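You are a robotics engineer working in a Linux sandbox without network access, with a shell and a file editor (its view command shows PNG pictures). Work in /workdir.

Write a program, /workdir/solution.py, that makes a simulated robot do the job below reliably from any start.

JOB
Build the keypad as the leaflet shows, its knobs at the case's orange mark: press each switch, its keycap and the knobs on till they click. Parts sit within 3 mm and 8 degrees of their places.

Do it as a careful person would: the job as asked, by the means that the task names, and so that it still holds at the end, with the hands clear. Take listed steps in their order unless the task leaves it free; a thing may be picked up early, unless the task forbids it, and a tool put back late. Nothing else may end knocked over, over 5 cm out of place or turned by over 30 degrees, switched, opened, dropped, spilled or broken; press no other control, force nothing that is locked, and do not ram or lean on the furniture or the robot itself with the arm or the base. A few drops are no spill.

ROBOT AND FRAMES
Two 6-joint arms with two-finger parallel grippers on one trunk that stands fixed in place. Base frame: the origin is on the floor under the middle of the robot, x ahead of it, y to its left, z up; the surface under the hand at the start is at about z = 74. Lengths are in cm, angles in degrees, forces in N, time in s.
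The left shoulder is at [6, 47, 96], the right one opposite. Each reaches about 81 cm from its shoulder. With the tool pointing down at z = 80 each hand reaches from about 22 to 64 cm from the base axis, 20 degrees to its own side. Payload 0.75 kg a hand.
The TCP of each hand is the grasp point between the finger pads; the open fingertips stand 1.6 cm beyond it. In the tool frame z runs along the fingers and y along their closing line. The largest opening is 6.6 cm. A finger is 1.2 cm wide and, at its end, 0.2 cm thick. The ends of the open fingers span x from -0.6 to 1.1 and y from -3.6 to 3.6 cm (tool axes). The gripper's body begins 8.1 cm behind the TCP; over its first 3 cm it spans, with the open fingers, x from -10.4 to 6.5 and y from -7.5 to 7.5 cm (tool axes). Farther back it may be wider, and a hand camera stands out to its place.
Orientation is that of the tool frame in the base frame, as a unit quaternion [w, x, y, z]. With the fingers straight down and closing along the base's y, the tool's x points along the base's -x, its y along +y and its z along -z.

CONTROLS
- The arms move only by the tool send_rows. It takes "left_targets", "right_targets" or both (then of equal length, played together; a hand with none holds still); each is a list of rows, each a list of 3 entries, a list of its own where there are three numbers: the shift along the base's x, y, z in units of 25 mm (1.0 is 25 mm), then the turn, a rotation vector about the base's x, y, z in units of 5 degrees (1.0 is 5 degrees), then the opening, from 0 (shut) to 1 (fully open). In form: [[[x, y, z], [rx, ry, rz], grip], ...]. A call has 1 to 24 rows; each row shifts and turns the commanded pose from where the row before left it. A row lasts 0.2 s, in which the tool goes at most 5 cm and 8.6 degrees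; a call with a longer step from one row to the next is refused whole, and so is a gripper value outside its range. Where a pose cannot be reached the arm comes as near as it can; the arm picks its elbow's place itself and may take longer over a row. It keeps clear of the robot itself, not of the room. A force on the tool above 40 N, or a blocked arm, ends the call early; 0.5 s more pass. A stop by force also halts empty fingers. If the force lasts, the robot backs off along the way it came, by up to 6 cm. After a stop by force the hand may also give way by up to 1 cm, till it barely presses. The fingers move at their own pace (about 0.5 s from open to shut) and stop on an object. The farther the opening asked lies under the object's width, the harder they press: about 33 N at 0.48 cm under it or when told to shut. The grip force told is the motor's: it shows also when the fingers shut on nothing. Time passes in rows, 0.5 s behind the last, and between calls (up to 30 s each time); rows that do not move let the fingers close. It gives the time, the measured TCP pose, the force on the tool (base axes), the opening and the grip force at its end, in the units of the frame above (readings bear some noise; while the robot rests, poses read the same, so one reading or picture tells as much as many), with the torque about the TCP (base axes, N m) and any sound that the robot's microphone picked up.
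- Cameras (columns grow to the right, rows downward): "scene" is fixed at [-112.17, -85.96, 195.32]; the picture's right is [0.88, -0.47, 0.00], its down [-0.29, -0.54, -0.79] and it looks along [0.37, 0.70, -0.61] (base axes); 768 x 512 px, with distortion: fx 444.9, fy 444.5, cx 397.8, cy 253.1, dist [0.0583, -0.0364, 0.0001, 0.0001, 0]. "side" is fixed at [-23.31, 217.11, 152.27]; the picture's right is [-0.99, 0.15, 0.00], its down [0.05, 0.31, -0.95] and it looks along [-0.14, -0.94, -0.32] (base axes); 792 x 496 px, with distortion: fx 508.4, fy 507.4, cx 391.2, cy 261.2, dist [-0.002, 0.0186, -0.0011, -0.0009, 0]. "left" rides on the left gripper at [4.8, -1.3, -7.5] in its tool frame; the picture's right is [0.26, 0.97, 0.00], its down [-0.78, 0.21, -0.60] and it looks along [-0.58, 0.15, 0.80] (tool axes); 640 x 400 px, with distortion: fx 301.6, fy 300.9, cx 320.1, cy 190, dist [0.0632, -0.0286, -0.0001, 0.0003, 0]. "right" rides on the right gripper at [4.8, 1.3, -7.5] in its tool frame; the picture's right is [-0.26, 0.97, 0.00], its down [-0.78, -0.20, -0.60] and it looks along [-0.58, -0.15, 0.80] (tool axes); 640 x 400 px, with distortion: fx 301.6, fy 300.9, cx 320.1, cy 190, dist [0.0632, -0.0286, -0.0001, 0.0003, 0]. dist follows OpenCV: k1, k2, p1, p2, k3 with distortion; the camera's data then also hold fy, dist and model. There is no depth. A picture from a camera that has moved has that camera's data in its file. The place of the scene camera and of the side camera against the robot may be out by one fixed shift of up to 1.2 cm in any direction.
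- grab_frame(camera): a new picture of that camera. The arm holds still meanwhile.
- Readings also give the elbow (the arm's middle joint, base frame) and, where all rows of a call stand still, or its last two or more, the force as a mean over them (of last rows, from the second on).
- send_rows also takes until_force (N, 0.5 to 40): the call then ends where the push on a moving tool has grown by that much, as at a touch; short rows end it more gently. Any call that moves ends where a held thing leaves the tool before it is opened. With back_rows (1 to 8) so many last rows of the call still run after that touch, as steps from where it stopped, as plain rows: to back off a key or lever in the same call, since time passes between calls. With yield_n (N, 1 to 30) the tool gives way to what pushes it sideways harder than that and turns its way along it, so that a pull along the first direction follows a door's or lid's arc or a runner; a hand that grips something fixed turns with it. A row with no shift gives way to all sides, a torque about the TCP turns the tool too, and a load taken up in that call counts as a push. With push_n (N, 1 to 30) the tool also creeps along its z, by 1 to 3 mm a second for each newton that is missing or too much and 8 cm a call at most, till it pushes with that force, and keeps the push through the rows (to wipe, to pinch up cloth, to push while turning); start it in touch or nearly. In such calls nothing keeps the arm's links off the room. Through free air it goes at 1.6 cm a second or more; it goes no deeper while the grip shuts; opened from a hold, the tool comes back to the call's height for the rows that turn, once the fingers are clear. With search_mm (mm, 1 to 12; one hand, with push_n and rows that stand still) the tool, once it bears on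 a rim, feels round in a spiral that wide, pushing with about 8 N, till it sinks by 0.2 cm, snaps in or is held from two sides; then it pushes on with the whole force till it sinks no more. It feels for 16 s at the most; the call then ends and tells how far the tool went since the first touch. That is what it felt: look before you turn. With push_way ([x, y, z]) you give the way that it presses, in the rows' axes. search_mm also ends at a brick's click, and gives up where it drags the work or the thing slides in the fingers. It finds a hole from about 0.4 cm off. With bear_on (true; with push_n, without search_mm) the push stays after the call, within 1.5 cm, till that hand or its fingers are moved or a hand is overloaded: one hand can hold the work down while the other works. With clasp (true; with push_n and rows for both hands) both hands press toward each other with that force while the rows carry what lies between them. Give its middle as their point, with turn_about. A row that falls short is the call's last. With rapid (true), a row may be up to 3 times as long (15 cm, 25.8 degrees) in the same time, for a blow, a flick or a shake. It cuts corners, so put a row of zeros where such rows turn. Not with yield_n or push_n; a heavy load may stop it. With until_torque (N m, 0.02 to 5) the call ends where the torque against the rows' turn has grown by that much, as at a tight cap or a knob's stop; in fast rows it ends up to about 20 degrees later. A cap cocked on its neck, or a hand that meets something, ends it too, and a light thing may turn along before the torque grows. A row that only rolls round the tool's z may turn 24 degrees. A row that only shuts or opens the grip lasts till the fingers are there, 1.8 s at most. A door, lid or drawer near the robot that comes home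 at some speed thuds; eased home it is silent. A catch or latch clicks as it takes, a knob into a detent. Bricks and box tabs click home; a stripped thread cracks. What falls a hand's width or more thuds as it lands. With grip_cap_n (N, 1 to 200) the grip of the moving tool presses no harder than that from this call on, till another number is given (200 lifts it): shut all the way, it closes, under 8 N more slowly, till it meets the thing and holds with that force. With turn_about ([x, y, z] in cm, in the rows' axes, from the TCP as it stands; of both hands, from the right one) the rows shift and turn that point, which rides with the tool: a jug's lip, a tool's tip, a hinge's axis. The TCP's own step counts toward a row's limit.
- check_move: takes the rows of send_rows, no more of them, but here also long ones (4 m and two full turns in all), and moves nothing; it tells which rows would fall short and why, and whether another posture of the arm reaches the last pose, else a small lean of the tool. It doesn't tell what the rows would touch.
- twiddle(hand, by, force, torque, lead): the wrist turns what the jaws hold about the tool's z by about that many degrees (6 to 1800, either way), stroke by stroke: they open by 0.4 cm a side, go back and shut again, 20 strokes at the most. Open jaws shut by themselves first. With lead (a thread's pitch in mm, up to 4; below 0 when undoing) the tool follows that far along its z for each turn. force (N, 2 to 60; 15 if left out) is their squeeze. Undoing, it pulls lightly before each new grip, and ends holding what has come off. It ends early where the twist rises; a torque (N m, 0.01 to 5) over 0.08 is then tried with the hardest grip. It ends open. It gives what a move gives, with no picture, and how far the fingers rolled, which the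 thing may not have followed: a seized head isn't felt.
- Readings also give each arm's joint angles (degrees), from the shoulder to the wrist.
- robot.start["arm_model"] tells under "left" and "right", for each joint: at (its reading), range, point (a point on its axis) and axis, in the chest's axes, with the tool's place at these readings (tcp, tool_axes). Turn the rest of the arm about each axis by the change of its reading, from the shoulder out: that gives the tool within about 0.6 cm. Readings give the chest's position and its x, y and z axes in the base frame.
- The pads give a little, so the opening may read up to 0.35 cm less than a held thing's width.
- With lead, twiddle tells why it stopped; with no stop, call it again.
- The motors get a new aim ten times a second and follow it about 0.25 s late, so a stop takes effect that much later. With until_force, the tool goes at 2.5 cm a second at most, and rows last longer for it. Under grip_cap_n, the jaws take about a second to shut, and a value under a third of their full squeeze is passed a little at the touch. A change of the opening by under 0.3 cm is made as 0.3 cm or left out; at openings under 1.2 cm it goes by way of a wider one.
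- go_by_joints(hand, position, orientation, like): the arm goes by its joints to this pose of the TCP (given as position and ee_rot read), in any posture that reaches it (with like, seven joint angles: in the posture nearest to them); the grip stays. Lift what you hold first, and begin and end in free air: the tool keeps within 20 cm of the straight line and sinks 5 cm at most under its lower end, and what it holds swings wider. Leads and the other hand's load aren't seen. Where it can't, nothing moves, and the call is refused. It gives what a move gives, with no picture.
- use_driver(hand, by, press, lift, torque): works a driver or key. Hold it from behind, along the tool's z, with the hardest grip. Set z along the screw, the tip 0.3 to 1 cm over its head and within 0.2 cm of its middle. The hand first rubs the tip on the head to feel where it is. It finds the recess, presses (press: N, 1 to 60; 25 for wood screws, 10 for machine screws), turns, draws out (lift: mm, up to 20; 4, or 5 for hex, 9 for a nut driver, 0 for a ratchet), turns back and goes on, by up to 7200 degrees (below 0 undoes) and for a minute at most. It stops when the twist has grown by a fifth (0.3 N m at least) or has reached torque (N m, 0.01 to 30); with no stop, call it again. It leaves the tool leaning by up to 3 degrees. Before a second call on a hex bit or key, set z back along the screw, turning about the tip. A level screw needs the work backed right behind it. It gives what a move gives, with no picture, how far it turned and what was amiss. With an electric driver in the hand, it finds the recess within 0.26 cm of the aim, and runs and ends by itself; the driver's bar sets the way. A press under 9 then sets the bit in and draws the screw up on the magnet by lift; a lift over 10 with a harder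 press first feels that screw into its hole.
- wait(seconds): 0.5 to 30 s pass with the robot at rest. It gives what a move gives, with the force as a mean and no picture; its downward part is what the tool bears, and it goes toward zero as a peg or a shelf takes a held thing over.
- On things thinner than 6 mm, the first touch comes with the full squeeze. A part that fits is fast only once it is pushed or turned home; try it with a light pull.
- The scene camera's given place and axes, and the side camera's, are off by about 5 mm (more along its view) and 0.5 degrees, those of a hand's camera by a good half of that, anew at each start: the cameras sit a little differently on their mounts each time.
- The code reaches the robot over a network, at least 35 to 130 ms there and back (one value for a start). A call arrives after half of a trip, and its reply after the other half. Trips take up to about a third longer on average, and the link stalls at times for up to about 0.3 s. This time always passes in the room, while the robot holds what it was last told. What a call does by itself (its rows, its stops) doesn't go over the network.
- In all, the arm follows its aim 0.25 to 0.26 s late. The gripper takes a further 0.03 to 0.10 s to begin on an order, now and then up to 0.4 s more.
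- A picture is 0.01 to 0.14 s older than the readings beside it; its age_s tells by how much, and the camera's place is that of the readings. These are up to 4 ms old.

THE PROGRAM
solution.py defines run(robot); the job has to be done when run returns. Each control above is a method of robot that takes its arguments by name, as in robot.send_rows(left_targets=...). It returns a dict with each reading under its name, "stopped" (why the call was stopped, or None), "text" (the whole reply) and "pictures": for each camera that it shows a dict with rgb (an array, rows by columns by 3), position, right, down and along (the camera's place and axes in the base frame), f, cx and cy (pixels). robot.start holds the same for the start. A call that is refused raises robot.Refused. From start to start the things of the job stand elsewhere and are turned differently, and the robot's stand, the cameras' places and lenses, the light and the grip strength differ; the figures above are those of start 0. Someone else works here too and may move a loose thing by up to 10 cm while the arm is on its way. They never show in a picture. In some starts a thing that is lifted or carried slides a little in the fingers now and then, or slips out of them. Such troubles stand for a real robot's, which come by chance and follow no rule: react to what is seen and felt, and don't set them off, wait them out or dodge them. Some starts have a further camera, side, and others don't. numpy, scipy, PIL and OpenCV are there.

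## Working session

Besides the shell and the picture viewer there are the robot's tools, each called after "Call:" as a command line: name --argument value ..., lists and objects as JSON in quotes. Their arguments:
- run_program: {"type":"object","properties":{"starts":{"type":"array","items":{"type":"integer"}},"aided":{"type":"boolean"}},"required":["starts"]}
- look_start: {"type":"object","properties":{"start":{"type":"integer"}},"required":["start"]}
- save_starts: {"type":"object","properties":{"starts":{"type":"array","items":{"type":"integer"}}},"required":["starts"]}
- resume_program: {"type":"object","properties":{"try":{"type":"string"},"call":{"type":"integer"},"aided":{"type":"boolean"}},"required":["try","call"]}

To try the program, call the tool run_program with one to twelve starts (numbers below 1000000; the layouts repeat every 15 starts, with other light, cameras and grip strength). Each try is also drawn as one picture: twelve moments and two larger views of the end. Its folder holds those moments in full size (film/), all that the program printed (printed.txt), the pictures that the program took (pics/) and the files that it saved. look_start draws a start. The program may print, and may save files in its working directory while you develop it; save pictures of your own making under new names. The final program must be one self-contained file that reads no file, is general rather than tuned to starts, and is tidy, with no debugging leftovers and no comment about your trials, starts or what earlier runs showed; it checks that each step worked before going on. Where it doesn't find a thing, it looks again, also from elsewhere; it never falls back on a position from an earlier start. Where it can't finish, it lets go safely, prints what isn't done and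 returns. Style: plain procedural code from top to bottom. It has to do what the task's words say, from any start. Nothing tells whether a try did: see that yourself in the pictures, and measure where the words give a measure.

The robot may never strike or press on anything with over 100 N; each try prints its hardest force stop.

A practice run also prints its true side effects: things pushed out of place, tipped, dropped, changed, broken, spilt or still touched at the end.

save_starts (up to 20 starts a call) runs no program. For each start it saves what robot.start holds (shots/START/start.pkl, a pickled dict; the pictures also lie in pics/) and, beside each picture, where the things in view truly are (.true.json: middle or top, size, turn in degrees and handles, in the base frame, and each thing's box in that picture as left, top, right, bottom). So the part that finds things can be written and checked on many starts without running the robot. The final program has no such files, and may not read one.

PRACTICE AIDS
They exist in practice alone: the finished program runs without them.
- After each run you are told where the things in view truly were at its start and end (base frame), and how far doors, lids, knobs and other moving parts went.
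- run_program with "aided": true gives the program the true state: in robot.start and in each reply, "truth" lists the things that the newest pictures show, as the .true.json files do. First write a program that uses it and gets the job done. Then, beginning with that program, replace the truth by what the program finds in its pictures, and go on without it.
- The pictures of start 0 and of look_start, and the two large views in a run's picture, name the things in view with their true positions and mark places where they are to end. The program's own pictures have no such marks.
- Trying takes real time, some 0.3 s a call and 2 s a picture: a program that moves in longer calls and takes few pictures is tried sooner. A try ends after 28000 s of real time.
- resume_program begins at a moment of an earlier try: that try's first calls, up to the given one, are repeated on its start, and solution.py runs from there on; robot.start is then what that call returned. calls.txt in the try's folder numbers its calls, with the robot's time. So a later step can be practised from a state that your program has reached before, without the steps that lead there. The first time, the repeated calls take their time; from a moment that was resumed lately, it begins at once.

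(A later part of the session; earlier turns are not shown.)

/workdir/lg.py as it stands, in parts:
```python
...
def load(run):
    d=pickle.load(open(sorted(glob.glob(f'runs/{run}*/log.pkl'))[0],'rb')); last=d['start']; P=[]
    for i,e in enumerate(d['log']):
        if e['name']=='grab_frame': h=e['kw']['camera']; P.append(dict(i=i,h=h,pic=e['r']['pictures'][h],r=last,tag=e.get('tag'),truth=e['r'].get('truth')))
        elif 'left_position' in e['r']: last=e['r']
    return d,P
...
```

```bash
cd /workdir; cat p4.py p5.py
```

```text
# ---------------------------------------------------------------- finding things

SMALL = ("switch", "cap", "knob")
# Where the right hand looks over the bench from: x, y, z, yaw and lean. The left hand mirrors it.
OVERVIEWS = ((42, -26, 97, -90, -25), (48, -26, 97, -45, -25), (37, -20, 95, 15, -12), (42, -18, 92, 90, -10),
             (42, -10, 97, 135, -25), (48, -10, 97, 180, -25), (48, -36, 95, 175, -25))
# Closer views for the calibration: yaw against the arm, lean and distance.
CLOSE_VIEWS = ((140, -5, 9), (100, -15, 11), (50, 0, 8), (0, 15, 8), (-10, -20, 11), (-60, -5, 8), (-140, -20, 9))


def fit_thing(views, thing, reach=1.0):
    """Corrects a thing's pose if the views show it within reach (cm) of where it is expected."""
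    contours, kind = keypad_contours() if thing["kind"] == "case" else contours_of(thing), thing["kind"]
    turn = {"knob": 0.01, "cap": 15, "switch": 15}.get(kind, 3)
    pose, _ = max((search(views, contours, thing["pose"] @ level([0, 0, 0], yaw), [reach, reach, 0, 0, 0, turn])
                   for yaw in ((0, 30, -30) if turn == 15 else (0,))), key=lambda found: found[1])
    pose, _ = search(views, contours, pose, [0.2, 0.2, 0, 0, 0, turn / 3])
    loose = [0.01] * 3 if kind in SMALL else [0.15, 0.3, 0.3]
    pose, support = refine(views, contours, pose, level(pose[:3, 3], yaw_of(pose)), [1, 1, *loose, turn])
    found = len(support) > (35 if kind in SMALL else 70) and support.mean() > 0.72
    note("fit", thing["name"], found, n=len(support), sup=support.mean() if len(support) else 0, moved=(pose - thing["pose"])[:3, 3], yaw=yaw_of(inv(thing["pose"]) @ pose), show=(views[-1], contours, pose))
    if found:
        thing["pose"] = pose
    return found


def keypad_contours():
    """The contours of the case with what is built in so far."""
    built = [thing for thing in THINGS.values() if thing["built"]]
    if not built:
        return CONTOURS["case"]
    solids = {thing["name"]: [apply(thing["seat"], solid) for solid in SOLIDS[thing["kind"]]] for thing in built}
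    parts = [solid for thing in built if thing["kind"] in SMALL for solid in solids[thing["name"]]]
    above = parts + solids["board"][1:]
    contours = union("dark", SOLIDS["case"], above + solids["board"][:1] + solids.get("plate", []))
    if "plate" not in solids:
        return contours + [(tone, solid + [0, 0, PAD_TOP], above + WALLS) for tone, solid, _ in CONTOURS["board"]]
    top = PAD_TOP + BOARD_THICK + PLATE_THICK
    return (contours + [("light", solids["plate"][0], above + WALLS), ("light", box(9, 2, [top]), above + [box(7, 3, [top])])]
            + [("dark", hole + [0, 0, PAD_TOP + BOARD_THICK], above) for hole in HOLES])


def mosaic(views, height):
    """The bench from straight above, as it looks at this height, and the place of each pixel."""
    places = np.stack(np.meshgrid(*[np.arange(*ends, 0.25) for ends in BENCH.T], [height], indexing="ij"), -1)[:, :, 0]
    total, weights = np.full(places.shape, 1e-12), 1e-12
    for view in views:
        eye = eye_of(view)
        seen = apply(inv(eye), places)
        pixels, distance = project(view, seen.reshape(-1, 3)).reshape(*seen.shape[:2], 2), norm(seen, axis=2)
        weight = sample(view["clear"], pixels, cv2.INTER_NEAREST) * (seen[..., 2] > 0.6 * distance)
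        weight = (weight * (eye[2, 3] - height) ** 6 / distance ** 8)[..., None]
        total, weights = total + weight * sample(view["image"], pixels), weights + weight
    return total / weights, places


def gap_to(solid, points):
    """How far points lie outside a solid's footprint."""
    low, high = solid.min(0)[:2], solid.max(0)[:2]
    return norm(np.maximum(np.maximum(low - points[..., :2], points[..., :2] - high), 0), axis=-1)


def room_at(points, but=None):
    """How far points are from the nearest thing on the bench."""
    return np.min([gap_to(SOLIDS[thing["kind"]][0], apply(inv(thing["pose"]), points))
                   for thing in THINGS.values() if thing is not but and thing["pose"] is not None and not thing["built"]]
                  + [np.full(points.shape[:-1], 99.0)], 0)


def find_large(views, thing):
    """Finds the case, the board or the plate by its outline in the mosaic."""
    kind = thing["kind"]
    height = TABLE if kind == "case" else REST_TOP
    image, places = mosaic(views, height + SOLIDS[kind][0][:, 2].max())
    image = np.minimum(image[..., 2], 1.4) if kind == "plate" else -np.clip(image.mean(2), 0.5, 0.85)
    free, candidates = room_at(places, thing) > 1.5, []
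    patch = np.stack(np.meshgrid(*[np.arange(-11, 11.1, 0.25)] * 2, [0], indexing="ij"), -1)[:, :, 0]
    for yaw in range(0, 180, 3):
        points = apply(level([0, 0, 0], -yaw), patch)
        gap = gap_to(SOLIDS[kind][0], points)
        inside = (gap == 0) & (gap_to(box(8.1, 0.75, [0]), points) > 0 if kind == "plate" else True)
        outside = (gap < 1) & ~inside
        score = free * cv2.filter2D(image, -1, inside / inside.sum() - outside / outside.sum())
        candidates.append((score.max(), level([*places.reshape(-1, 3)[score.argmax(), :2], height], yaw)))
    pose = max(candidates, key=lambda candidate: candidate[0])[1]
    views = sorted(views, key=lambda view: -sight_of(view, apply(pose, [[x, 0, 1] for x in range(-9, 10, 2)])))[:4]
    # The mark, the squares and the holes tell one end from the other.
    telling = CONTOURS[kind][-1:] if kind == "case" else CONTOURS[kind][1:]
    ends = [search(views, CONTOURS[kind], pose @ level([0, 0, 0], yaw), [1, 1, 0, 0, 0, 3])[0] for yaw in (0, 180)]
    scores = [search(views, telling, end, [0.1, 0.1, 0, 0, 0, 0])[1] for end in ends]
    note("ends", kind, scores=scores, top=max(c[0] for c in candidates))
    trial = dict(thing, pose=ends[np.argmax(scores)])
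    if max(scores) > min(scores) + 0.1 and fit_thing(views, trial):
        thing["pose"] = trial["pose"]


def sight_of(view, points):
    """How well a view shows these points."""
    seen = apply(inv(eye_of(view)), points)
    distances = norm(seen, axis=1)
    return (is_clear(view, project(view, seen)) * (seen[:, 2] > 0.6 * distances) / distances).mean()


def find_small(landmarks, thing):
    """Finds a switch, a cap or a knob among the landmarks that no other thing accounts for."""
    for mark in landmarks:
        if (mark["kind"], mark["colour"]) == (thing["kind"], thing["colour"]) and room_at(mark["position"], thing) > 0.3:
            trial = dict(thing, pose=level([*mark["position"][:2], HOLDER_TOP if thing["kind"] == "switch" else TABLE], 0))
            views = [spot["view"] for spot in sorted(mark["spots"], key=lambda spot: spot["distance"])[:3]]
            if fit_thing(views, trial, 0.4):
                thing["pose"] = trial["pose"]
                return


def find_missing(views):
    landmarks = landmarks_from([spot for view in views for spot in spots_in(view)], 0.8)
    for thing in sorted(THINGS.values(), key=lambda thing: ("switch", "cap", "knob", "board", "plate", "case").index(thing["kind"])):
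        if thing["pose"] is not None:
            continue
        if thing["kind"] in SMALL:
            find_small(landmarks, thing)
        elif thing["kind"] == "board":
            thing["pose"] = board_among(landmarks)[1]
        else:
            find_large(views, thing)


def viewpoint(hand, point, yaw, lean, distance):
    """A pose from which the hand's camera sees a point between the open fingers."""
    return pointing_down(point, bearing(hand, point) + yaw, lean) @ frame(distance * np.array([0.3, 0.1 * SIDE[hand], -0.95]))


def park(hand):
    home = pointing_down([32, -44 * SIDE[hand], 92], 0)
    if norm((hand_pose(hand) - home)[:3, 3]) > 6:
        rise(hand)
        travel(hand, home)


def take_turn(hand):
    """Clears the bench of the other hand, and brings this one up to travel."""
    park("left" if hand == "right" else "right")
    rise(hand)


def overview(hand):
    take_turn(hand)
    for x, y, z, yaw, lean in OVERVIEWS:
        travel(hand, pointing_down([x, y * SIDE[hand], z], yaw * SIDE[hand], lean))
        yield look(hand)


def survey():
    """Looks over the bench with both hands, calibrates them, and gives the views."""
    views = []
    for hand in ("left", "right"):
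        own = list(overview(hand))
        landmarks = landmarks_from([spot for view in own for spot in spots_in(view)], 3.0)
        points = [mark["position"] for mark in landmarks]
        for yaw, lean, distance in CLOSE_VIEWS:
            for index, point in enumerate(points):
                pose = viewpoint(hand, np.r_[point[:2], REST_TOP + 1], yaw * SIDE[hand], lean, distance)
                if leeway(hand, pose) > 3:
                    points.append(points.pop(index))
                    travel(hand, pose)
                    own.append(look(hand))
                    break
        views += own
    calibrate([spot for view in views for spot in spots_in(view)])
    return views


# ---------------------------------------------------------------- planning grips
# A grip is the pose of the hand in the frame of the thing; the fingers close along the thing's y.

WIDTHS = {"case": 6.2, "board": 4.0, "plate": 4.0, "switch": 1.5, "cap": 1.75, "knob": 1.98}
GRIP_HEIGHTS = {"case": 0.3, "board": 0.0, "plate": 0.0, "switch": 0.7, "cap": 0.25, "knob": 0.5}
BOARD_TOP = PAD_TOP + BOARD_THICK
SEAT_HEIGHTS = {"case": 0.0, "board": PAD_TOP, "plate": BOARD_TOP, "switch": BOARD_TOP, "cap": BOARD_TOP + 1.2, "knob": BOARD_TOP + 0.7}


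def list_things():
    """The things of the job, in the leaflet's order."""
    entries = [(kind, kind, None, 0.0) for kind in ("case", "board", "plate")]
    entries += [(f"{colour} {kind}", kind, colour, x) for kind in ("switch", "cap") for colour, x in KEY_X.items()]
    entries += [(f"{which} knob", "knob", "yellow", x) for which, x in zip(("inner", "outer"), SHAFT_X)]
    THINGS.clear()
    for name, kind, colour, x in entries:
        THINGS[name] = {"name": name, "kind": kind, "colour": colour, "seat": frame([x, 0, SEAT_HEIGHTS[kind]]),
                        "pose": None, "built": False}


def strain(margin):
    return np.where(margin > 0, 6 * np.exp(-np.maximum(margin, 0) / 2.5), np.inf)


def pick_options(hand, thing):
    """All grips, each with the best of the poses that the thing may be taken to have, and with its cost."""
    kind = thing["kind"]
    ways = list(itertools.product((0, 180), range(-33, 46, 3)))
    grips = np.array([pointing_down([0, 0, GRIP_HEIGHTS[kind] + 0.5 * abs(np.sin(radians(lean)))], yaw, lean) for yaw, lean in ways])
    askew = {"switch": (0, 8, -8), "cap": (0, 12, -12, 24, -24), "knob": range(0, 90, 15)}.get(kind, (0,))
    turns = list(itertools.product(range(0, 360, 90) if kind in SMALL else (0,), askew))
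    poses = np.array([thing["pose"] @ level([0, 0, 0], quarter + extra) for quarter, extra in turns])
    sides = np.array([[x, y * (WIDTHS[kind] / 2 + 0.8), 0] for x in (-0.7, 0.7) for y in (-1, 1)])
    room = np.array([room_at(apply(pose, sides), thing).min() for pose in poses])
    costs = 30 * np.maximum(0.8 - room, 0) + [0 if kind == "knob" else abs(extra) / 2 for _, extra in turns]
    costs = costs[:, None] + strain(np.minimum(*[leeway(hand, raised(poses[:, None] @ grips, up)) for up in (0, 10)]))
    return grips, poses[costs.argmin(0)], costs.min(0) + [(lean / 16) ** 2 for _, lean in ways]


def carry_costs(hand, options, targets, pressed=False):
    """For each target pose and each grip: the cost of bringing the thing there."""
    grips, _, costs = options
    table = np.full((len(targets), len(grips)), np.inf)
    hands = targets[:, None] @ grips[np.isfinite(costs)]
    margins = [leeway(hand, raised(hands, up)) for up in (-5 if pressed else -1, 9)]
    table[:, np.isfinite(costs)] = strain(np.minimum(*margins))
    return table + costs


def plan_carry(thing, targets, pressed=False, extra=0.0):
    """The cheapest way to bring a thing to one of these poses: cost, hand, grip, the thing's pose and the target."""
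    plans = []
    for hand in SIDE:
        grips, poses, _ = options = pick_options(hand, thing)
        costs = carry_costs(hand, options, targets, pressed) + np.reshape(extra, (-1, 1))
        target, grip = np.unravel_index(costs.argmin(), costs.shape)
        plans.append((costs.min(), hand, grips[grip], poses[grip], targets[target]))
    return min(plans, key=lambda plan: plan[0])


def slide_poses(start, shifts, turns, share):
    """Where a thing is after a share of each of these shifts (cm) and turns (degrees)."""
    poses = np.tile(start, (len(turns), 1, 1))
    poses[:, :3, :3] = Rotation.from_euler("z", share * turns[:, None], degrees=True).as_matrix() @ start[:3, :3]
    poses[:, :2, 3] += share * shifts
    return poses


def plan_case():
    """Chooses where to slide the case so that the hands can build well, along a way that is free.
    Gives what that gains, and the hand, the grip, the shift and the turn."""
    case = THINGS["case"]
    start = level(case["pose"][:3, 3], yaw_of(case["pose"]))
    moves = np.array([[0, 0, 0]] + [[x - start[0, 3], y - start[1, 3], turn]
                                    for x in np.arange(27, 49, 1.5) for y in range(-8, 16, 2) for turn in range(-96, 97, 12)])
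    rim = np.array([[x, y, 0, 1] for x in range(-10, 11, 2) for y in (-3.1, 3.1)] + [[x, 0, 0, 1] for x in (-10, 10)])
    rooms = []
    for share in np.linspace(0, 1, 13):
        points = np.einsum("nij,kj->nki", slide_poses(start, moves[:, :2], moves[:, 2], share), rim)[..., :3]
        rooms.append(np.minimum(room_at(points, case), points[..., 0] - 19.5).min(1))
    free = np.min(rooms, 0) >= min(1.2, rooms[0][0] - 0.2)
    moves, costs = moves[free], 4 * np.maximum(3.5 - rooms[-1][free], 0) ** 2
    halfway, places = (slide_poses(start, moves[:, :2], moves[:, 2], share) for share in (0.5, 1))
    for thing in THINGS.values():
        if thing is not case and thing["pose"] is not None and not thing["built"]:
            own = [carry_costs(hand, pick_options(hand, thing), places @ thing["seat"], thing["kind"] in SMALL).min(1)
                   for hand in SIDE]
            costs += np.minimum(np.min(own, 0), 20) * (1 if thing["kind"] in SMALL else 3)
    plans = []
    for hand in SIDE:
        options = pick_options(hand, case)
        total = costs[:, None] + np.maximum(carry_costs(hand, options, halfway), carry_costs(hand, options, places))
        move, grip = np.unravel_index(total.argmin(), total.shape)
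        plans.append((costs[0] - total.min(), hand, options[0][grip], moves[move, :2], moves[move, 2]))
    return max(plans, key=lambda plan: plan[0])
```

```bash
cd /workdir; cat p6.py dev.py; cat mkr.py; cat nt.py; cat sh.py; cat jl.py; cat ed.py
```

```text
# ---------------------------------------------------------------- picking and placing

def above(pose):
    return raised(pose, max(TRAVEL_HEIGHT - pose[2, 3], 8.5))


def come_over(hand, thing, spot, held=None):
    """Brings the hand over a pose that is given in a thing's frame, and finds the thing from there."""
    travel(hand, above(thing["pose"] @ spot))
    glide(hand, raised(thing["pose"] @ spot, 5))
    view = look(hand)
    if held:
        fit_held(view, held)
        blank_out(view, inv(HANDS[hand]["camera"]), HANDS[hand]["load"])
    if not fit_thing([view], thing):
        raise Trouble(f"the {thing['name']} isn't where it was")


def fit_held(view, thing):
    """Measures how a thing sits in the fingers."""
    state, hand_at = HANDS[view["hand"]], true_pose(view["hand"], view["joints"])
    contours, expected = contours_of(thing), hand_at @ inv(state["grip"])
    pose, _ = search([view], contours, expected, [0.5, 0.1, 0.1, 0, 0, 0])
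    doubt = [0.5, 0.05, 0.06, 1, 1, 1] if thing["kind"] in SMALL else [0.5, 0.1, 0.15, 2, 2, 1]
    pose, support = refine([view], contours, pose, expected, doubt)
    note("held", thing["name"], n=len(support), sup=support.mean(), d=np.r_[(inv(expected) @ pose)[:3, 3], degrees(turn_of(inv(expected) @ pose))], show=(view, contours, pose))
    state["grip"] = inv(pose) @ hand_at
    state["load"] = [apply(inv(state["grip"]), solid) for solid in SOLIDS[thing["kind"]]]


def pick(hand, thing, grip, taken_as):
    state, width = HANDS[hand], WIDTHS[thing["kind"]]
    spot = inv(thing["pose"]) @ taken_as @ grip
    take_turn(hand)
    state["opening"] = WIDEST
    come_over(hand, thing, spot)
    state["opening"] = min(width + 1.0, WIDEST)
    goal = thing["pose"] @ spot
    glide(hand, raised(goal, 3.2))
    descend(hand, np.zeros(3), goal[:3, 3])
    set_fingers(hand, 0)
    note("grip", thing["name"], width=reading(hand, "gripper_width"), lean=degrees(np.arcsin(-grip[2, 0])))
    if abs(reading(hand, "gripper_width") - width + 0.1) > 0.35:
        raise Trouble(f"the fingers missed the {thing['name']}")
    state["grip"] = frame((grip @ inv(goal) @ hand_pose(hand) - grip)[:3, 3] * [1, 0, 1]) @ grip
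    fit_held(look(hand), thing)


def slide_case():
    """The case is too heavy to lift, so it is slid to where both hands reach it well."""
    case = THINGS["case"]
    for _ in range(3):
        gain, hand, grip, shift, turn = plan_case()
        note("slide", gain, hand, shift, turn)
        if gain < 8:
            return
        pick(hand, case, grip, case["pose"])
        poses = [slide_poses(case["pose"], shift, np.array([turn]), share)[0] @ HANDS[hand]["grip"]
                 for share in np.r_[0, eased(int(6 + max(1.5 * norm(shift), abs(turn) / 3)))]]
        joints = joints_for(hand, np.array(poses)) + radians(SLIDING_LEAD)
        play(hand, joint_path(hand, joints[0], 3) + [forward(hand, angles) for angles in joints])
        push(hand, read_joints(hand), -3)
        case["pose"] = hand_pose(hand) @ inv(HANDS[hand]["grip"])
        case["pose"] = level([*case["pose"][:2, 3], TABLE], yaw_of(case["pose"]))
        let_go(hand)
        fit_thing([look(hand)], case)


def let_go(hand):
    set_fingers(hand, reading(hand, "gripper_width") + 1.0)
    HANDS[hand].update(grip=None, load=[])
    rise(hand)


def put_down(hand, thing, target):
    grip = HANDS[hand]["grip"]
    travel(hand, above(target @ grip))
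    glide(hand, raised(target @ grip, 3.2))
    fit_held(look(hand), thing)
    descend(hand, inv(grip)[:3, 3], target[:3, 3], (1.5, 0.5, -0.2))
    thing["pose"] = target
    let_go(hand)


def fit_in(hand, thing):
    state, case = HANDS[hand], THINGS["case"]
    aside = 0 if thing["kind"] in SMALL else 5 * SIDE[hand]
    come_over(hand, case, thing["seat"] @ state["grip"] @ frame([0, aside, 0]), thing)
    if aside:
        rise(hand)
        travel(hand, above(case["pose"] @ thing["seat"] @ state["grip"]))
    seat, point = case["pose"] @ thing["seat"], inv(state["grip"])[:3, 3]
    glide(hand, raised(seat @ state["grip"], 3.6))
    entry = {"board": 0.7, "plate": 0.55, "switch": 0.5, "cap": 0.45, "knob": 1.0}[thing["kind"]]
    lead = descend(hand, point, seat[:3, 3] + [0, 0, entry])
    where = lambda: apply(inv(seat) @ hand_pose(hand), point)
    for _ in range(int(entry / 0.3) + 2):
        lead = steer(hand, (seat[:3, 3] - apply(hand_pose(hand), point)) * [1, 1, 0] - [0, 0, 0.3], lead, True)
        note("sink", at=where(), lead=lead, f=reading(hand, "ft_force"))
    look(hand)
    if thing["kind"] in SMALL:
        for force in (5, 10, 15, 20, 25, 30):
            push(hand, read_joints(hand), force)
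            note("push", force, at=where(), f=reading(hand, "ft_force"), text=sound())
            if "click" in ROBOT["reply"]["text"]:
                break
        push(hand, read_joints(hand), 0)
        look(hand)
    thing["built"] = True
    let_go(hand)
    set_fingers(hand, WIDEST)
    fit_thing([look(hand)], case)
    note("truth", thing["name"])


def run(robot):
    ROBOT.update(robot=robot, reply=robot.start)
    for hand in SIDE:
        HANDS[hand] = {"aim": read_pose(hand), "opening": WIDEST, "grip": None, "load": [],
                       "offsets": np.zeros(6), "shift": np.zeros(3), "base": np.zeros(3)}
        fit_camera(hand, robot.start["pictures"][hand])
    for hand in SIDE:
        take_command(hand)
    list_things()
    find_missing(survey())
    note("found", [name for name, thing in THINGS.items() if thing["pose"] is None])
    case = THINGS["case"]
    slide_case()
    for name in ("board", "plate", "red switch", "yellow switch", "red cap", "yellow cap", "inner knob"):
        thing = THINGS[name]
        note("begin", name)
        _, hand, grip, taken_as, _ = plan_carry(thing, (case["pose"] @ thing["seat"])[None], thing["kind"] in SMALL)
        pick(hand, thing, grip, taken_as)
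        rise(hand)
        fit_in(hand, thing)


import pickle, time, copy, sys
np.set_printoptions(precision=2,suppress=True,linewidth=200)
LOG=[]; NOTES=[]
def sound(): return ' '.join(l for l in ROBOT['reply']['text'].split('\n') if any(k in l.lower() for k in('sound','click','thud','microph')))
def note(*a,**k):
    if 'show' in k:
        v,c,p=k['show']; S=inv(eye_of(v))@p; k['show']=(v['lens'],project(v,apply(S,contour_points(v,S,c)[0])))
    NOTES.append(dict(a=a,k=k,n=len(LOG),t=ROBOT['reply'].get('time_s'),state=copy.deepcopy((HANDS,THINGS))))
class Spy:
    def __init__(s,r): s.r=r; s.start=r.start; s.Refused=r.Refused
    def __getattr__(s,name):
        def f(**kw):
            r=getattr(s.r,name)(**kw); g=sys._getframe(1); tag=[]
            while g and len(tag)<7: tag.append(g.f_code.co_name); g=g.f_back
            LOG.append(dict(name=name,kw=kw,r=r,tag=tag,cmd={h:HANDS[h]['aim'].copy() for h in HANDS})); return r
        return f
_run=run
def run(robot):
    try: _run(Spy(robot))
    finally: pickle.dump(dict(log=LOG,start=robot.start,notes=NOTES),open('log.pkl','wb'))
# python mkr.py RUN CALL : solution.py that restores the state and runs exp.main
import sys,lg,pickle,glob
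d,P=lg.load(sys.argv[1]); n=int(sys.argv[2]); H,T=[x for x in d['notes'] if x['n']<=n][-1]['state']
for h in H:
    H[h]['aim']=d['log'][n-1]['cmd'][h]
    for e in d['log'][:n]:
        if h+'_targets' in e['kw']: H[h]['opening']=e['kw'][h+'_targets'][-1][2]*6.6
src=''.join(open(f).read() for f in sorted(glob.glob('p[0-9].py')))+'\n'+open('exp.py').read()+f'''
def run(robot):
    H,T=pickle.loads({pickle.dumps((H,T))!r})
    list_things(); HANDS.update(H); ROBOT.update(robot=robot,reply=robot.wait(seconds=.5))
    for k in THINGS: THINGS[k].update({{a:b for a,b in T[k].items() if a!='seat'}})
    note('resumed'); main()
'''+open('dev.py').read()
open('solution.py','w').write(src)
# python nt.py RUN [regex] [from] [to] : print notes
import sys,re,numpy as np,lg
np.set_printoptions(precision=2,suppress=True,linewidth=200)
def fm(v):
    if isinstance(v,(float,np.floating)): return '%.2f'%v
    if isinstance(v,(list,tuple,np.ndarray)): return '['+' '.join(fm(x) for x in v)+']'
    return str(v)
TN=lambda n:{'case':'keypad case','board':'keypad board','plate':'switch plate'}.get(n) or ('brass knob' if 'knob' in n else n.replace(' switch',' key switch').replace(' cap',' keycap'))
def rel(d,n,name):
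    c=None;ts=[]
    for e in d['log'][:n]:
        tr=e['r'].get('truth') or []
        c=next((t for t in tr if t['name']=='keypad case'),c); ts=[t for t in tr if t['name']==TN(name)] or ts
    if not c: return ''
    o='case '+fm(c['centre'][:2])+' %d '%c['yaw']
    for t in ts:
        z=(complex(*t['centre'][:2])-complex(*c['centre'][:2]))*np.exp(-1j*np.radians(c['yaw'])); o+=fm([z.real,z.imag,*t['foot_top_z']])+' yaw %d tilt %d '%((t['yaw']-c['yaw']+180)%360-180,t['tilt'])
    return o
def line(d,i):
    x=d['notes'][i]; s='#%d c%d '%(i,x['n'])+' '.join(map(fm,x['a']))+' '+' '.join(k+'='+fm(v) for k,v in x['k'].items() if k!='show' and fm(v))
    return s+(rel(d,x['n'],x['a'][1]) if x['a'][0]=='truth' else '')
if __name__=='__main__':
    d,P=lg.load(sys.argv[1]); A=sys.argv[2:]+[None]*3
    for i in range(len(d['notes']))[int(A[1] or 0):int(A[2]) if A[2] else None]:
        s=line(d,i)
        if re.search(A[0] or '',s): print(s)
# python sh.py RUN "[note ids]" box cols : overlays
import sys,lg,cv2
from dv import zoom,tile
d,P=lg.load(sys.argv[1]); box=eval(sys.argv[3]) if len(sys.argv)>3 else (0,0,640,400); cols=int(sys.argv[4]) if len(sys.argv)>4 else 3; ims=[]
W=int(sys.argv[5]) if len(sys.argv)>5 else 1400
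for i in eval(sys.argv[2]):
    x=d['notes'][int(i)]
    if i!=int(i): pic,u=[p for p in P if p['i']>=x['n']][0]['pic'],[]
    else: pic,u=x['k'].get('show') or ([p for p in P if p['i']<x['n']][-1]['pic'],[])
    im=zoom(pic['rgb'],box,W/cols/(box[2]-box[0]),pts=[(u,(0,255,0))] if len(u) else [],gamma=.75,ticks=False); cv2.putText(im,'%g '%i+' '.join(map(str,x['a'][:2])),(4,16),0,.5,(0,255,255)); ims.append(im)
tile(ims,cols)
from off import *
from nt import fm
d,P=lg.load(sys.argv[1]); h=sys.argv[2]; a,b=int(sys.argv[3]),int(sys.argv[4])
HANDS.update((d['notes'][:1]+[x for x in d['notes'] if x['n']<=b])[-1]['state'][0])
for i in range(a,min(b,len(d['log']))):
    e=d['log'][i]
    if 'left_position' not in e['r']: continue
    ROBOT['reply']=e['r']; q=read_joints(h); u=inverse(h,e['cmd'][h])
    print(i+1,e['tag'][1][:6],fm(hand_pose(h)[:3,3]),'q',fm(degrees(q[:3])),'lead',fm(degrees(u-q)),'F',reading(h,'ft_force'),reading(h,'gripper_width'),e['r']['stopped'] or '')
def rep(f,*pairs):
    s=open('/workdir/'+f).read()
    for a,b in zip(pairs[::2],pairs[1::2]):
        assert s.count(a)>=1,(f,a); s=s.replace(a,b)
    open('/workdir/'+f,'w').write(s)
def fn(f,name,new):
    import re
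    s=open('/workdir/'+f).read(); a=s.index('def '+name+'('); m=re.search(r'\n\n\n',s[a:]); b=a+m.end() if m else len(s)
    open('/workdir/'+f,'w').write(s[:a]+(new.strip('\n')+('\n\n\n' if m else '\n') if new else '')+s[b:])
```

```bash
cd /workdir; cat lg.py off.py dv.py; ls runs/020_start14; python nt.py 020 '' 14; python jl.py 020 left 108 130; tail -8 runs/020_start14/calls.txt | cut -c1-300
```

```text
import pickle,glob,sys,cv2,numpy as np
from dv import tile,zoom
def load(run):
    d=pickle.load(open(sorted(glob.glob(f'runs/{run}*/log.pkl'))[0],'rb')); last=d['start']; P=[]
    for i,e in enumerate(d['log']):
        if e['name']=='grab_frame': h=e['kw']['camera']; P.append(dict(i=i,h=h,pic=e['r']['pictures'][h],r=last,tag=e.get('tag'),truth=e['r'].get('truth')))
        elif 'left_position' in e['r']: last=e['r']
    return d,P
if __name__=='__main__':
    d,P=load(sys.argv[1]); ids=eval(sys.argv[2]); box=eval(sys.argv[3]) if len(sys.argv)>3 else (0,0,640,400); cols=int(sys.argv[4]) if len(sys.argv)>4 else 3
    ims=[zoom(P[i]['pic']['rgb'],box,1500/cols/(box[2]-box[0]),gamma=.7,ticks=False) for i in ids]
    for i,im in zip(ids,ims): cv2.putText(im,str(i),(5,20),0,.6,(0,255,255),2)
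    tile(ims,cols,sys.argv[5] if len(sys.argv)>5 else 'v/a.png')
def scatter(sets,title='',size=(370,280),xr=None,yr=None):
    im=np.full((size[1],size[0],3),255,np.uint8); X=np.concatenate([s[0] for s in sets]); Y=np.concatenate([s[1] for s in sets])
    xr=xr or(X.min(),X.max()); yr=yr or(Y.min(),Y.max())
    f=lambda x,y:(int(30+(x-xr[0])/(xr[1]-xr[0])*(size[0]-40)),int(size[1]-20-(y-yr[0])/(yr[1]-yr[0])*(size[1]-30)))
    def ticks(r):
        s=10**np.floor(np.log10((r[1]-r[0])/3)); s*=[m for m in(1,2,5,10) if (r[1]-r[0])/s/m<10][0]; return np.arange(np.ceil(r[0]/s),r[1]/s)*s
    for t in ticks(xr): cv2.line(im,f(t,yr[0]),f(t,yr[1]),(215,)*3); cv2.putText(im,'%g'%round(t,4),(f(t,0)[0]-10,size[1]-5),0,.35,(0,0,0))
    for t in ticks(yr): cv2.line(im,f(xr[0],t),f(xr[1],t),(215,)*3); cv2.putText(im,'%g'%round(t,4),(0,f(0,t)[1]+4),0,.35,(0,0,0))
    for s,c in zip(sets,[(0,0,255),(255,0,0),(0,160,0),(0,0,0),(255,0,255),(0,160,255),(160,160,0),(120,120,120)]*4):
        for x,y in zip(s[0],s[1]): cv2.circle(im,f(x,y),2,c,-1)
    cv2.putText(im,title,(40,15),0,.45,(0,0,0)); return im
# offline harness
import sys,glob,pickle,time
src=''.join(open(f).read() for f in sorted(glob.glob('/workdir/p[0-9].py')))
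exec(compile(src,'/workdir/all.py','exec')); open('/workdir/all.py','w').write(src)
import lg
def note(*a,**k): pass
from dv import zoom,tile
np.set_printoptions(precision=2,suppress=True,linewidth=200)
def begin(start):
    ROBOT.update(reply=start); out=[]
    for h in SIDE:
        HANDS[h]=dict(aim=read_pose(h),opening=6.6,offsets=np.zeros(6),shift=np.zeros(3),base=np.zeros(3),load=[]); out.append(fit_camera(h,start['pictures'][h]))
    return out
def mkview(p):
    ROBOT['reply']=p['r']; v=view_from(p['h'],p['pic']); v['truth']=p['truth']; return v
def vec(T): return np.r_[T[:3,3],degrees(turn_of(T))]
def over(view,items,at=None,rad=2,size=370,gamma=.7,text=''):
    E=inv(eye_of(view)); pts=[(project(view,apply(E@T,contour_points(view,E@T,c)[0])),(0,255,0) if k%2==0 else (255,0,255)) for k,(c,T) in enumerate(items)]
    if at is None: b=(0,0,640,400)
    else: X=apply(E,[at]); u=np.clip(project(view,X)[0],0,[640,400]); r=min(300,300*rad/max(X[0,2],1)); b=(u[0]-r,u[1]-r,u[0]+r,u[1]+r)
    im=zoom(view['lens']['rgb'],b,size/(b[2]-b[0]),pts=pts,gamma=gamma,ticks=False); cv2.putText(im,text,(3,14),0,.45,(0,255,255)); return im
def truths(V):
    T={}
    for v in V:
        for t in v['truth'] or []:
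            n=t['name']; T[n+str(t['centre']) if 'knob' in n else n]=t
    return T
def marks(T):
    M=[]
    for n,t in T.items():
        if 'keycap' in n or 'key switch' in n: M.append((n.split()[0],'cap' if 'cap' in n else 'switch',np.array(t['centre'])))
        if 'knob' in n: M.append(('yellow','knob',np.array(t['centre'])))
        if n=='keypad board': M+=[(c,'square',apply(level(t['centre'],t['yaw']),[-7.4+2.2*i,0,-.7])) for i,c in enumerate(COLOURS)]
    return M
def survey_of(run):
    d,P=lg.load(run); begin(d['start']); V=[mkview(p) for p in P]; S=[s for v in V for s in spots_in(v)]; calibrate(S); return V,S,truths(V)
def truecal(S,T,verbose=True,sag=False):
    M=marks(T); obs={h:[] for h in SIDE}
    for m in landmarks_from(S,1.5):
        e,k,X=min((norm(m['position']-X),k,tuple(X)) for c,k,X in M if c==m['colour'])
        if e<2.5 and k!='knob':
            for s in m['spots']: obs[s['view']['hand']].append((s,np.r_[X[:2],SPOT_HEIGHTS[k]]))
    db=np.r_[radians([3]*6+[.3]*3),.2,.2,.2,1,1,1,.01,.01]
    for h in SIDE:
        st=HANDS[h]; sp=[o[0] for o in obs[h]]; X=np.array([o[1] for o in obs[h]])
        def f(v):
            p=v*db; st.update(offsets=p[:6],camera=frame(turn=p[6:9])@st['mount'],shift=p[9:12]); o,w=sight_lines(sp); return np.r_[np.cross(apply(frame(p[12:15],[*p[15:],0]),X-shoulder(h))+shoulder(h)-o,w).ravel()/.05,v]
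        s=least_squares(f,np.zeros(17),loss='soft_l1'); r=f(s.x)
        if verbose: print('  true',h,degrees(st['offsets']),st['shift'],degrees(s.x*db)[6:9],'base',(s.x*db)[12:15],degrees(s.x*db)[15:],'res',np.percentile(norm(r[:-17].reshape(-1,3),axis=1)*.05,[50,90]),len(sp))
def things_true(S,T):
    "truth things moved into the calibrated frame"
    M=marks(T); A=[];B=[]
    for m in landmarks_from(S,.8):
        e,k,X=min((norm(m['position']-X),k,tuple(X)) for c,k,X in M if c==m['colour'])
        if e<2 and len(m['spots'])>2 and k!='knob': A.append(X[:2]); B.append(m['position'][:2])
    A=np.array(A)@[1,1j];B=np.array(B)@[1,1j]; r=np.vdot(A-A.mean(),B-B.mean()); r/=abs(r); t=B.mean()-r*A.mean(); G=level([t.real,t.imag,0],degrees(np.angle(r))); out=[]
    for n,t in T.items():
        for key,kind,z in(('keycap','cap',74),('key switch','switch',HOLDER_TOP),('knob','knob',74),('keypad case','case',74),('keypad board','board',75.8),('switch plate','plate',75.8),('switch holder','holder',74)):
            if key in n: out.append(dict(kind=kind,colour=n.split()[0],pose=G@level([*t['centre'][:2],z],t['yaw'])))
    return out,G
def cached(run):
    import os
    f=f'/tmp/cal_{run}.pkl'; d,P=lg.load(run); begin(d['start']); V=[mkview(p) for p in P]; S=[s for v in V for s in spots_in(v)]
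    if os.path.exists(f): HANDS.update(pickle.load(open(f,'rb')))
    else: calibrate(S); pickle.dump(HANDS,open(f,'wb'))
    return V,S,truths(V)
RUNS=('015_start0','015_start1','015_start3','015_start22')
import pickle,cv2,numpy as np
np.set_printoptions(precision=3,suppress=True,linewidth=200)
def load(run):
    import glob
    d=pickle.load(open(glob.glob(f'runs/{run:03d}_*/log.pkl')[0] if isinstance(run,int) else f'runs/{run}/log.pkl','rb'))
    return d,[e for e in d['log'] if 'pic' in e]
def zoom(rgb,box,s,lines=(),pts=(),gamma=1.0,flip=True,ticks=True):
    x0,y0,x1,y1=[int(b) for b in box]
    pad=cv2.copyMakeBorder(rgb,400,400,400,400,cv2.BORDER_CONSTANT)
    im=cv2.resize(np.ascontiguousarray(pad[y0+400:y1+400,x0+400:x1+400,::-1]),None,fx=s,fy=s,interpolation=cv2.INTER_CUBIC)
    if gamma!=1: im=(255*(im/255.)**gamma).astype(np.uint8)
    f=lambda u:np.round(((np.clip(np.array(u),-3000,3000)-[x0,y0]+0.5)*s-0.5)*16).astype(np.int32)
    for u,c in lines: cv2.polylines(im,[f(u)],False,c,1,cv2.LINE_AA,4)
    for u,c in pts:
        for v in f(u): cv2.circle(im,tuple(int(a) for a in v),10,c,-1,cv2.LINE_AA,4)
    if flip: im=np.ascontiguousarray(im[::-1,::-1])
    if ticks:
        st=20 if s>2.5 else 50
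        for x in range((x0//st+1)*st,x1,st):
            X=int((x1-x-0.5)*s if flip else (x-x0+.5)*s); cv2.line(im,(X,0),(X,6),(0,255,255)); cv2.putText(im,str(x),(X-10,16),0,0.35,(0,255,255))
        for y in range((y0//st+1)*st,y1,st):
            Y=int((y1-y-0.5)*s if flip else (y-y0+.5)*s); cv2.line(im,(0,Y),(6,Y),(0,255,255)); cv2.putText(im,str(y),(8,Y+4),0,0.35,(0,255,255))
    return im
def tile(ims,cols,out='v/a.png'):
    h=max(i.shape[0] for i in ims); w=max(i.shape[1] for i in ims)
    ims=[cv2.copyMakeBorder(i,0,h-i.shape[0]+2,0,w-i.shape[1]+2,cv2.BORDER_CONSTANT) for i in ims]
    while len(ims)%cols: ims.append(np.zeros_like(ims[0]))
    cv2.imwrite(out,np.vstack([np.hstack(ims[i:i+cols]) for i in range(0,len(ims),cols)]))
def campose(pic):
    u,_,v=np.linalg.svd(np.array([pic['right'],pic['down'],pic['along']]).T); T=np.eye(4); T[:3,:3]=u@v; T[:3,3]=pic['position']; return T
def proj(pic,Xc):
    x=Xc[...,0]/Xc[...,2]; y=Xc[...,1]/Xc[...,2]; k1,k2,p1,p2,k3=pic['dist']; r=np.minimum(x*x+y*y,2.5); g=1+r*(k1+r*(k2+r*k3))
    return np.stack([pic['f']*(x*g+2*p1*x*y+p2*(r+2*x*x))+pic['cx'],pic['fy']*(y*g+p1*(r+2*y*y)+2*p2*x*y)+pic['cy']],-1)
def ap(T,X): return np.asarray(X)@T[:3,:3].T+T[:3,3]
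def pose(x,y,z,yaw):
    c,s=np.cos(np.radians(yaw)),np.sin(np.radians(yaw)); return np.array([[c,-s,0,x],[s,c,0,y],[0,0,1,z],[0,0,0,1.]])
inv=np.linalg.inv
def rect(cx,cy,hx,hy,z): return np.array([[cx-hx,cy-hy,z],[cx+hx,cy-hy,z],[cx+hx,cy+hy,z],[cx-hx,cy+hy,z],[cx-hx,cy-hy,z]],float)
def tr(e):
    out={}
    for t in e['truth']:
        n=t['name']; out[n+'2' if n in out else n]=t
    return out
calls.txt
film
film.png
log.pkl
pics
printed.txt
solution.py
#14 c88 ends case scores=[0.00 0.84] top=0.22
#15 c88 fit case True n=1199 sup=0.97 moved=[0.02 0.01 -0.03] yaw=-0.24
#16 c88 found [] 
#17 c88 slide 187.87 left [-18.39 -6.52] 96.00 
#18 c94 fit case True n=174 sup=0.95 moved=[0.21 0.02 0.02] yaw=-0.07
#19 c101 descend left miss=[-0.00 -0.00 0.04] lead=-0.47
#20 c102 grip case width=6.20 lean=-9.00
#21 c104 held case n=164 sup=0.91 d=[0.01 0.00 -0.06 0.60 0.07 -0.17]
#22 c111 fit case True n=175 sup=0.95 moved=[-0.01 0.11 0.06] yaw=-1.29
#23 c111 slide 0.68 left [-0.05 -2.48] 0.00 
#24 c111 begin board 
#25 c116 fit board True n=227 sup=1.00 moved=[0.01 -0.05 -0.09] yaw=0.31
#26 c123 descend left miss=[0.01 0.00 -0.04] lead=-0.06
#27 c124 grip board width=3.94 lean=0.00
#28 c126 held board n=228 sup=1.00 d=[-0.01 0.01 0.00 -0.35 -0.03 0.30]
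109 rise [31.66 0.05 83.29] q [-63.67 63.52 36.54] lead [0.03 -2.73 -0.92 0.00 0.25 0.21] F [-0.8, 0.7, -6.2] 6.59 
110 slide_ [31.66 0.03 83.33] q [-63.67 63.50 36.48] lead [0.03 -2.72 -0.85 0.00 0.21 0.13] F [-0.1, -1.4, -7.2] 6.59 
112 rise [31.61 0.12 83.54] q [-63.65 63.36 36.38] lead [-0.03 -2.41 -1.00 0.08 0.67 0.06] F [3.2, -6.8, -5.0] 6.59 
113 travel [49.15 36.73 84.90] q [-14.10 36.32 82.00] lead [0.25 -2.15 0.31 -0.25 -0.81 0.60] F [14.6, -4.0, -2.0] 6.59 
114 glide [49.44 36.73 81.06] q [-14.04 39.27 85.48] lead [0.19 -0.06 -0.22 -0.34 -0.29 0.31] F [2.0, -0.1, 5.0] 6.59 
115 come_o [49.42 36.74 81.02] q [-14.04 39.31 85.48] lead [0.18 -0.10 -0.23 -0.34 -0.30 0.31] F [0.5, -0.8, 4.1] 6.59 
117 glide [49.55 36.71 79.19] q [-14.02 41.51 85.82] lead [0.01 -0.16 0.03 -0.08 -0.46 -0.23] F [3.1, -1.0, 4.9] 4.99 
118 steer [49.42 36.70 77.99] q [-14.08 42.71 86.50] lead [-0.02 -0.17 0.06 -0.06 -0.45 -0.28] F [3.5, 0.2, 6.2] 4.99 
119 steer [49.41 36.69 77.17] q [-14.09 43.65 86.75] lead [0.15 -0.08 -0.01 -0.05 -0.42 -0.07] F [2.3, -1.6, 4.7] 4.99 
120 steer [49.37 36.73 76.53] q [-14.07 44.40 86.91] lead [0.16 -0.09 -0.02 -0.05 -0.46 -0.07] F [3.0, -1.1, 5.3] 4.99 
121 steer [49.36 36.72 76.18] q [-14.10 44.84 86.95] lead [0.10 -0.08 -0.10 -0.10 -0.41 -0.15] F [1.2, -0.3, 4.6] 4.99 
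122 steer [49.32 36.74 75.88] q [-14.08 45.22 86.97] lead [0.08 -0.07 -0.24 -0.06 -0.40 -0.13] F [0.1, 1.0, 3.9] 4.99 
123 steer [49.29 36.76 75.75] q [-14.08 45.37 86.99] lead [0.09 -0.02 -0.31 -0.09 -0.45 -0.16] F [-0.4, 0.5, 4.8] 4.99 
124 set_fi [49.38 36.74 75.75] q [-14.06 45.35 87.05] lead [0.07 0.00 -0.37 -0.08 -0.14 0.14] F [-0.2, 0.4, 6.4] 3.94 
125 pick [49.38 36.74 75.75] q [-14.06 45.35 87.05] lead [0.07 0.00 -0.37 -0.08 -0.14 0.14] F [-0.1, -0.3, 6.2] 3.94 
127 rise [49.52 36.66 83.82] q [-14.12 36.65 83.79] lead [0.05 -2.20 -0.80 -0.15 0.43 0.17] F [4.6, -2.0, 1.9] 0.0 stopped in row 15 (left hand): the held thing left the tool; the commanded pose is now the measured one
120 197.9 s send_rows
121 199.7 s send_rows
122 201.5 s send_rows
123 203.3 s send_rows
124 204.6 s send_rows
125 205.7 s wait
126 205.8 s grab_frame
127 210.0 s send_rows
```

```bash
cd /workdir; python - <<'E'
import lg
d,P=lg.load('020')
for i in (123,126): print(d['log'][i]['r']['text'][:1500]); print('---')
print([t for t in d['log'][125]['r']['truth'] if 'board' in t['name'] or 'rest' in t['name'] or 'plate' in t['name']])
E
python sh.py 020 "[25,28]" "(0,0,640,400)" 2
```

```text
time_s: 204.6
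left_position: [49.55, 36.47, 77.32]
left_ee_rot: [0.013, 0.776, 0.63, 0.02]
left_ft_force: [-0.2, 0.4, 6.4]
left_mean force: [0.11, 0.15, 6.27]
left_torque: [0.07, 0.11, 0.03]
left_gripper_width: 3.94
left_gripper_force: 22.8
left_joint angles: [14.1, 34.1, 0.0, 98.3, -1.5, 45.1, -86.8]
left_elbow: [27.1, 41.69, 117.5]
right_position: [33.03, -43.32, 93.44]
right_ee_rot: [0.002, 0.016, 1.0, 0.02]
right_ft_force: [0.3, -0.3, -0.4]
right_mean force: [1.76, 0.25, -0.5]
right_torque: [0.01, -0.02, -0.03]
right_gripper_width: 6.59
right_gripper_force: 0.0
right_joint angles: [6.2, -11.0, 0.0, 127.1, 2.5, 63.5, 6.9]
right_elbow: [6.08, -47.0, 126.6]
left joints allow a turn about the tool's z of: [80.0, -260.0]
chest position: [-0.01, -0.02, 96.01]
chest axes: [[1.0, 0.0, 0.0001], [0.0, 1.0, 0.0001], [-0.0001, -0.0001, 1.0]]
---
time_s: 210.0
left_position: [49.73, 36.42, 85.4]
left_ee_rot: [0.011, 0.776, 0.63, 0.021]
left_ft_force: [4.6, -2.0, 1.9]
left_torque: [0.05, 0.35, 0.01]
left_gripper_width: 0.0
left_gripper_force: 17.4
left_joint angles: [14.1, 25.4, 0.0, 95.0, -1.4, 57.1, -87.0]
left_elbow: [23.7, 42.61, 120.59]
right_position: [33.03, -43.32, 93.44]
right_ee_rot: [0.002, 0.016, 1.0, 0.02]
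right_ft_force: [1.7, -0.2, 0.3]
right_torque: [0.03, 0.22, 0.0]
right_gripper_width: 6.59
right_gripper_force: 0.1
right_joint angles: [6.2, -11.0, 0.0, 127.1, 2.5, 63.5, 6.8]
right_elbow: [6.08, -47.0, 126.6]
left joints allow a turn about the tool's z of: [80.0, -260.0]
chest position: [-0.0, -0.01, 96.01]
chest axes: [[1.0, 0.0, 0.0], [0.0, 1.0, 0.0], [0.0, 0.0, 1.0]]
stopped in row 15 (left hand): the held thing left the tool; the commanded pose is now the measured one
---
[{'name': 'keypad board', 'centre': [49.6, 37.1, 76.7], 'size': [18.0, 4.0, 1.8], 'yaw': -101.0, 'tilt': 0, 'foot_top_z': [75.8, 77.6]}, {'name': 'switch plate', 'centre': [57.4, 35.6, 76.0], 'size': [18.0, 4.0, 0.5], 'yaw': -101.0, 'tilt': 0, 'foot_top_z': [75.8, 76.3]}, {'name': 'plate rest', 'centre': [53.4, 36.4, 74.9], 'size': [14.0, 11.0, 1.8], 'yaw': -101.0, 'tilt': 0, 'foot_top_z': [74.0, 75.8]}]
```

View /workdir/v/a.png

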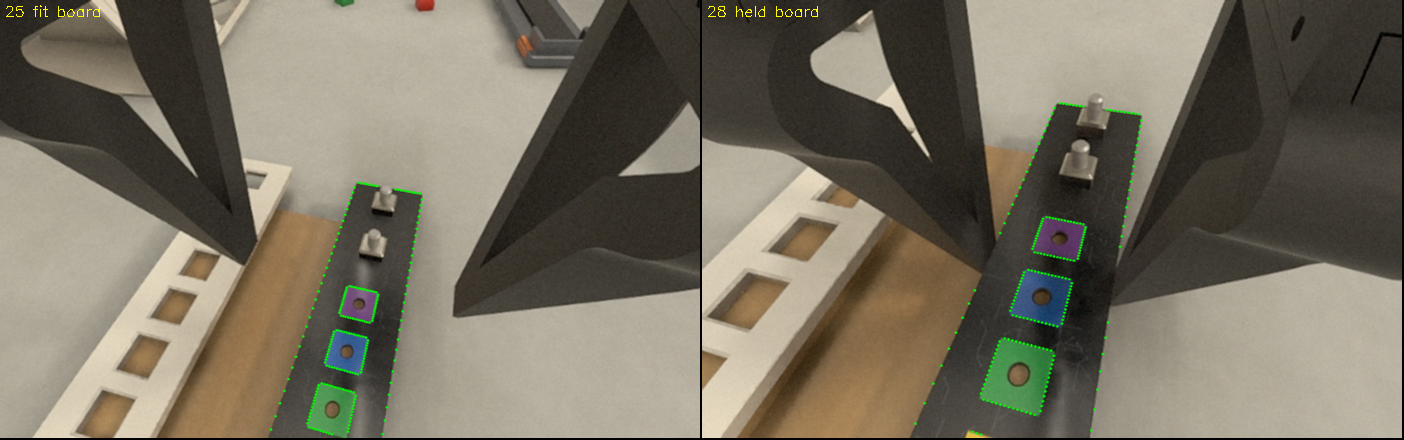

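```bash
cd /workdir; sh mk; echo ok
```

```text
ok
```

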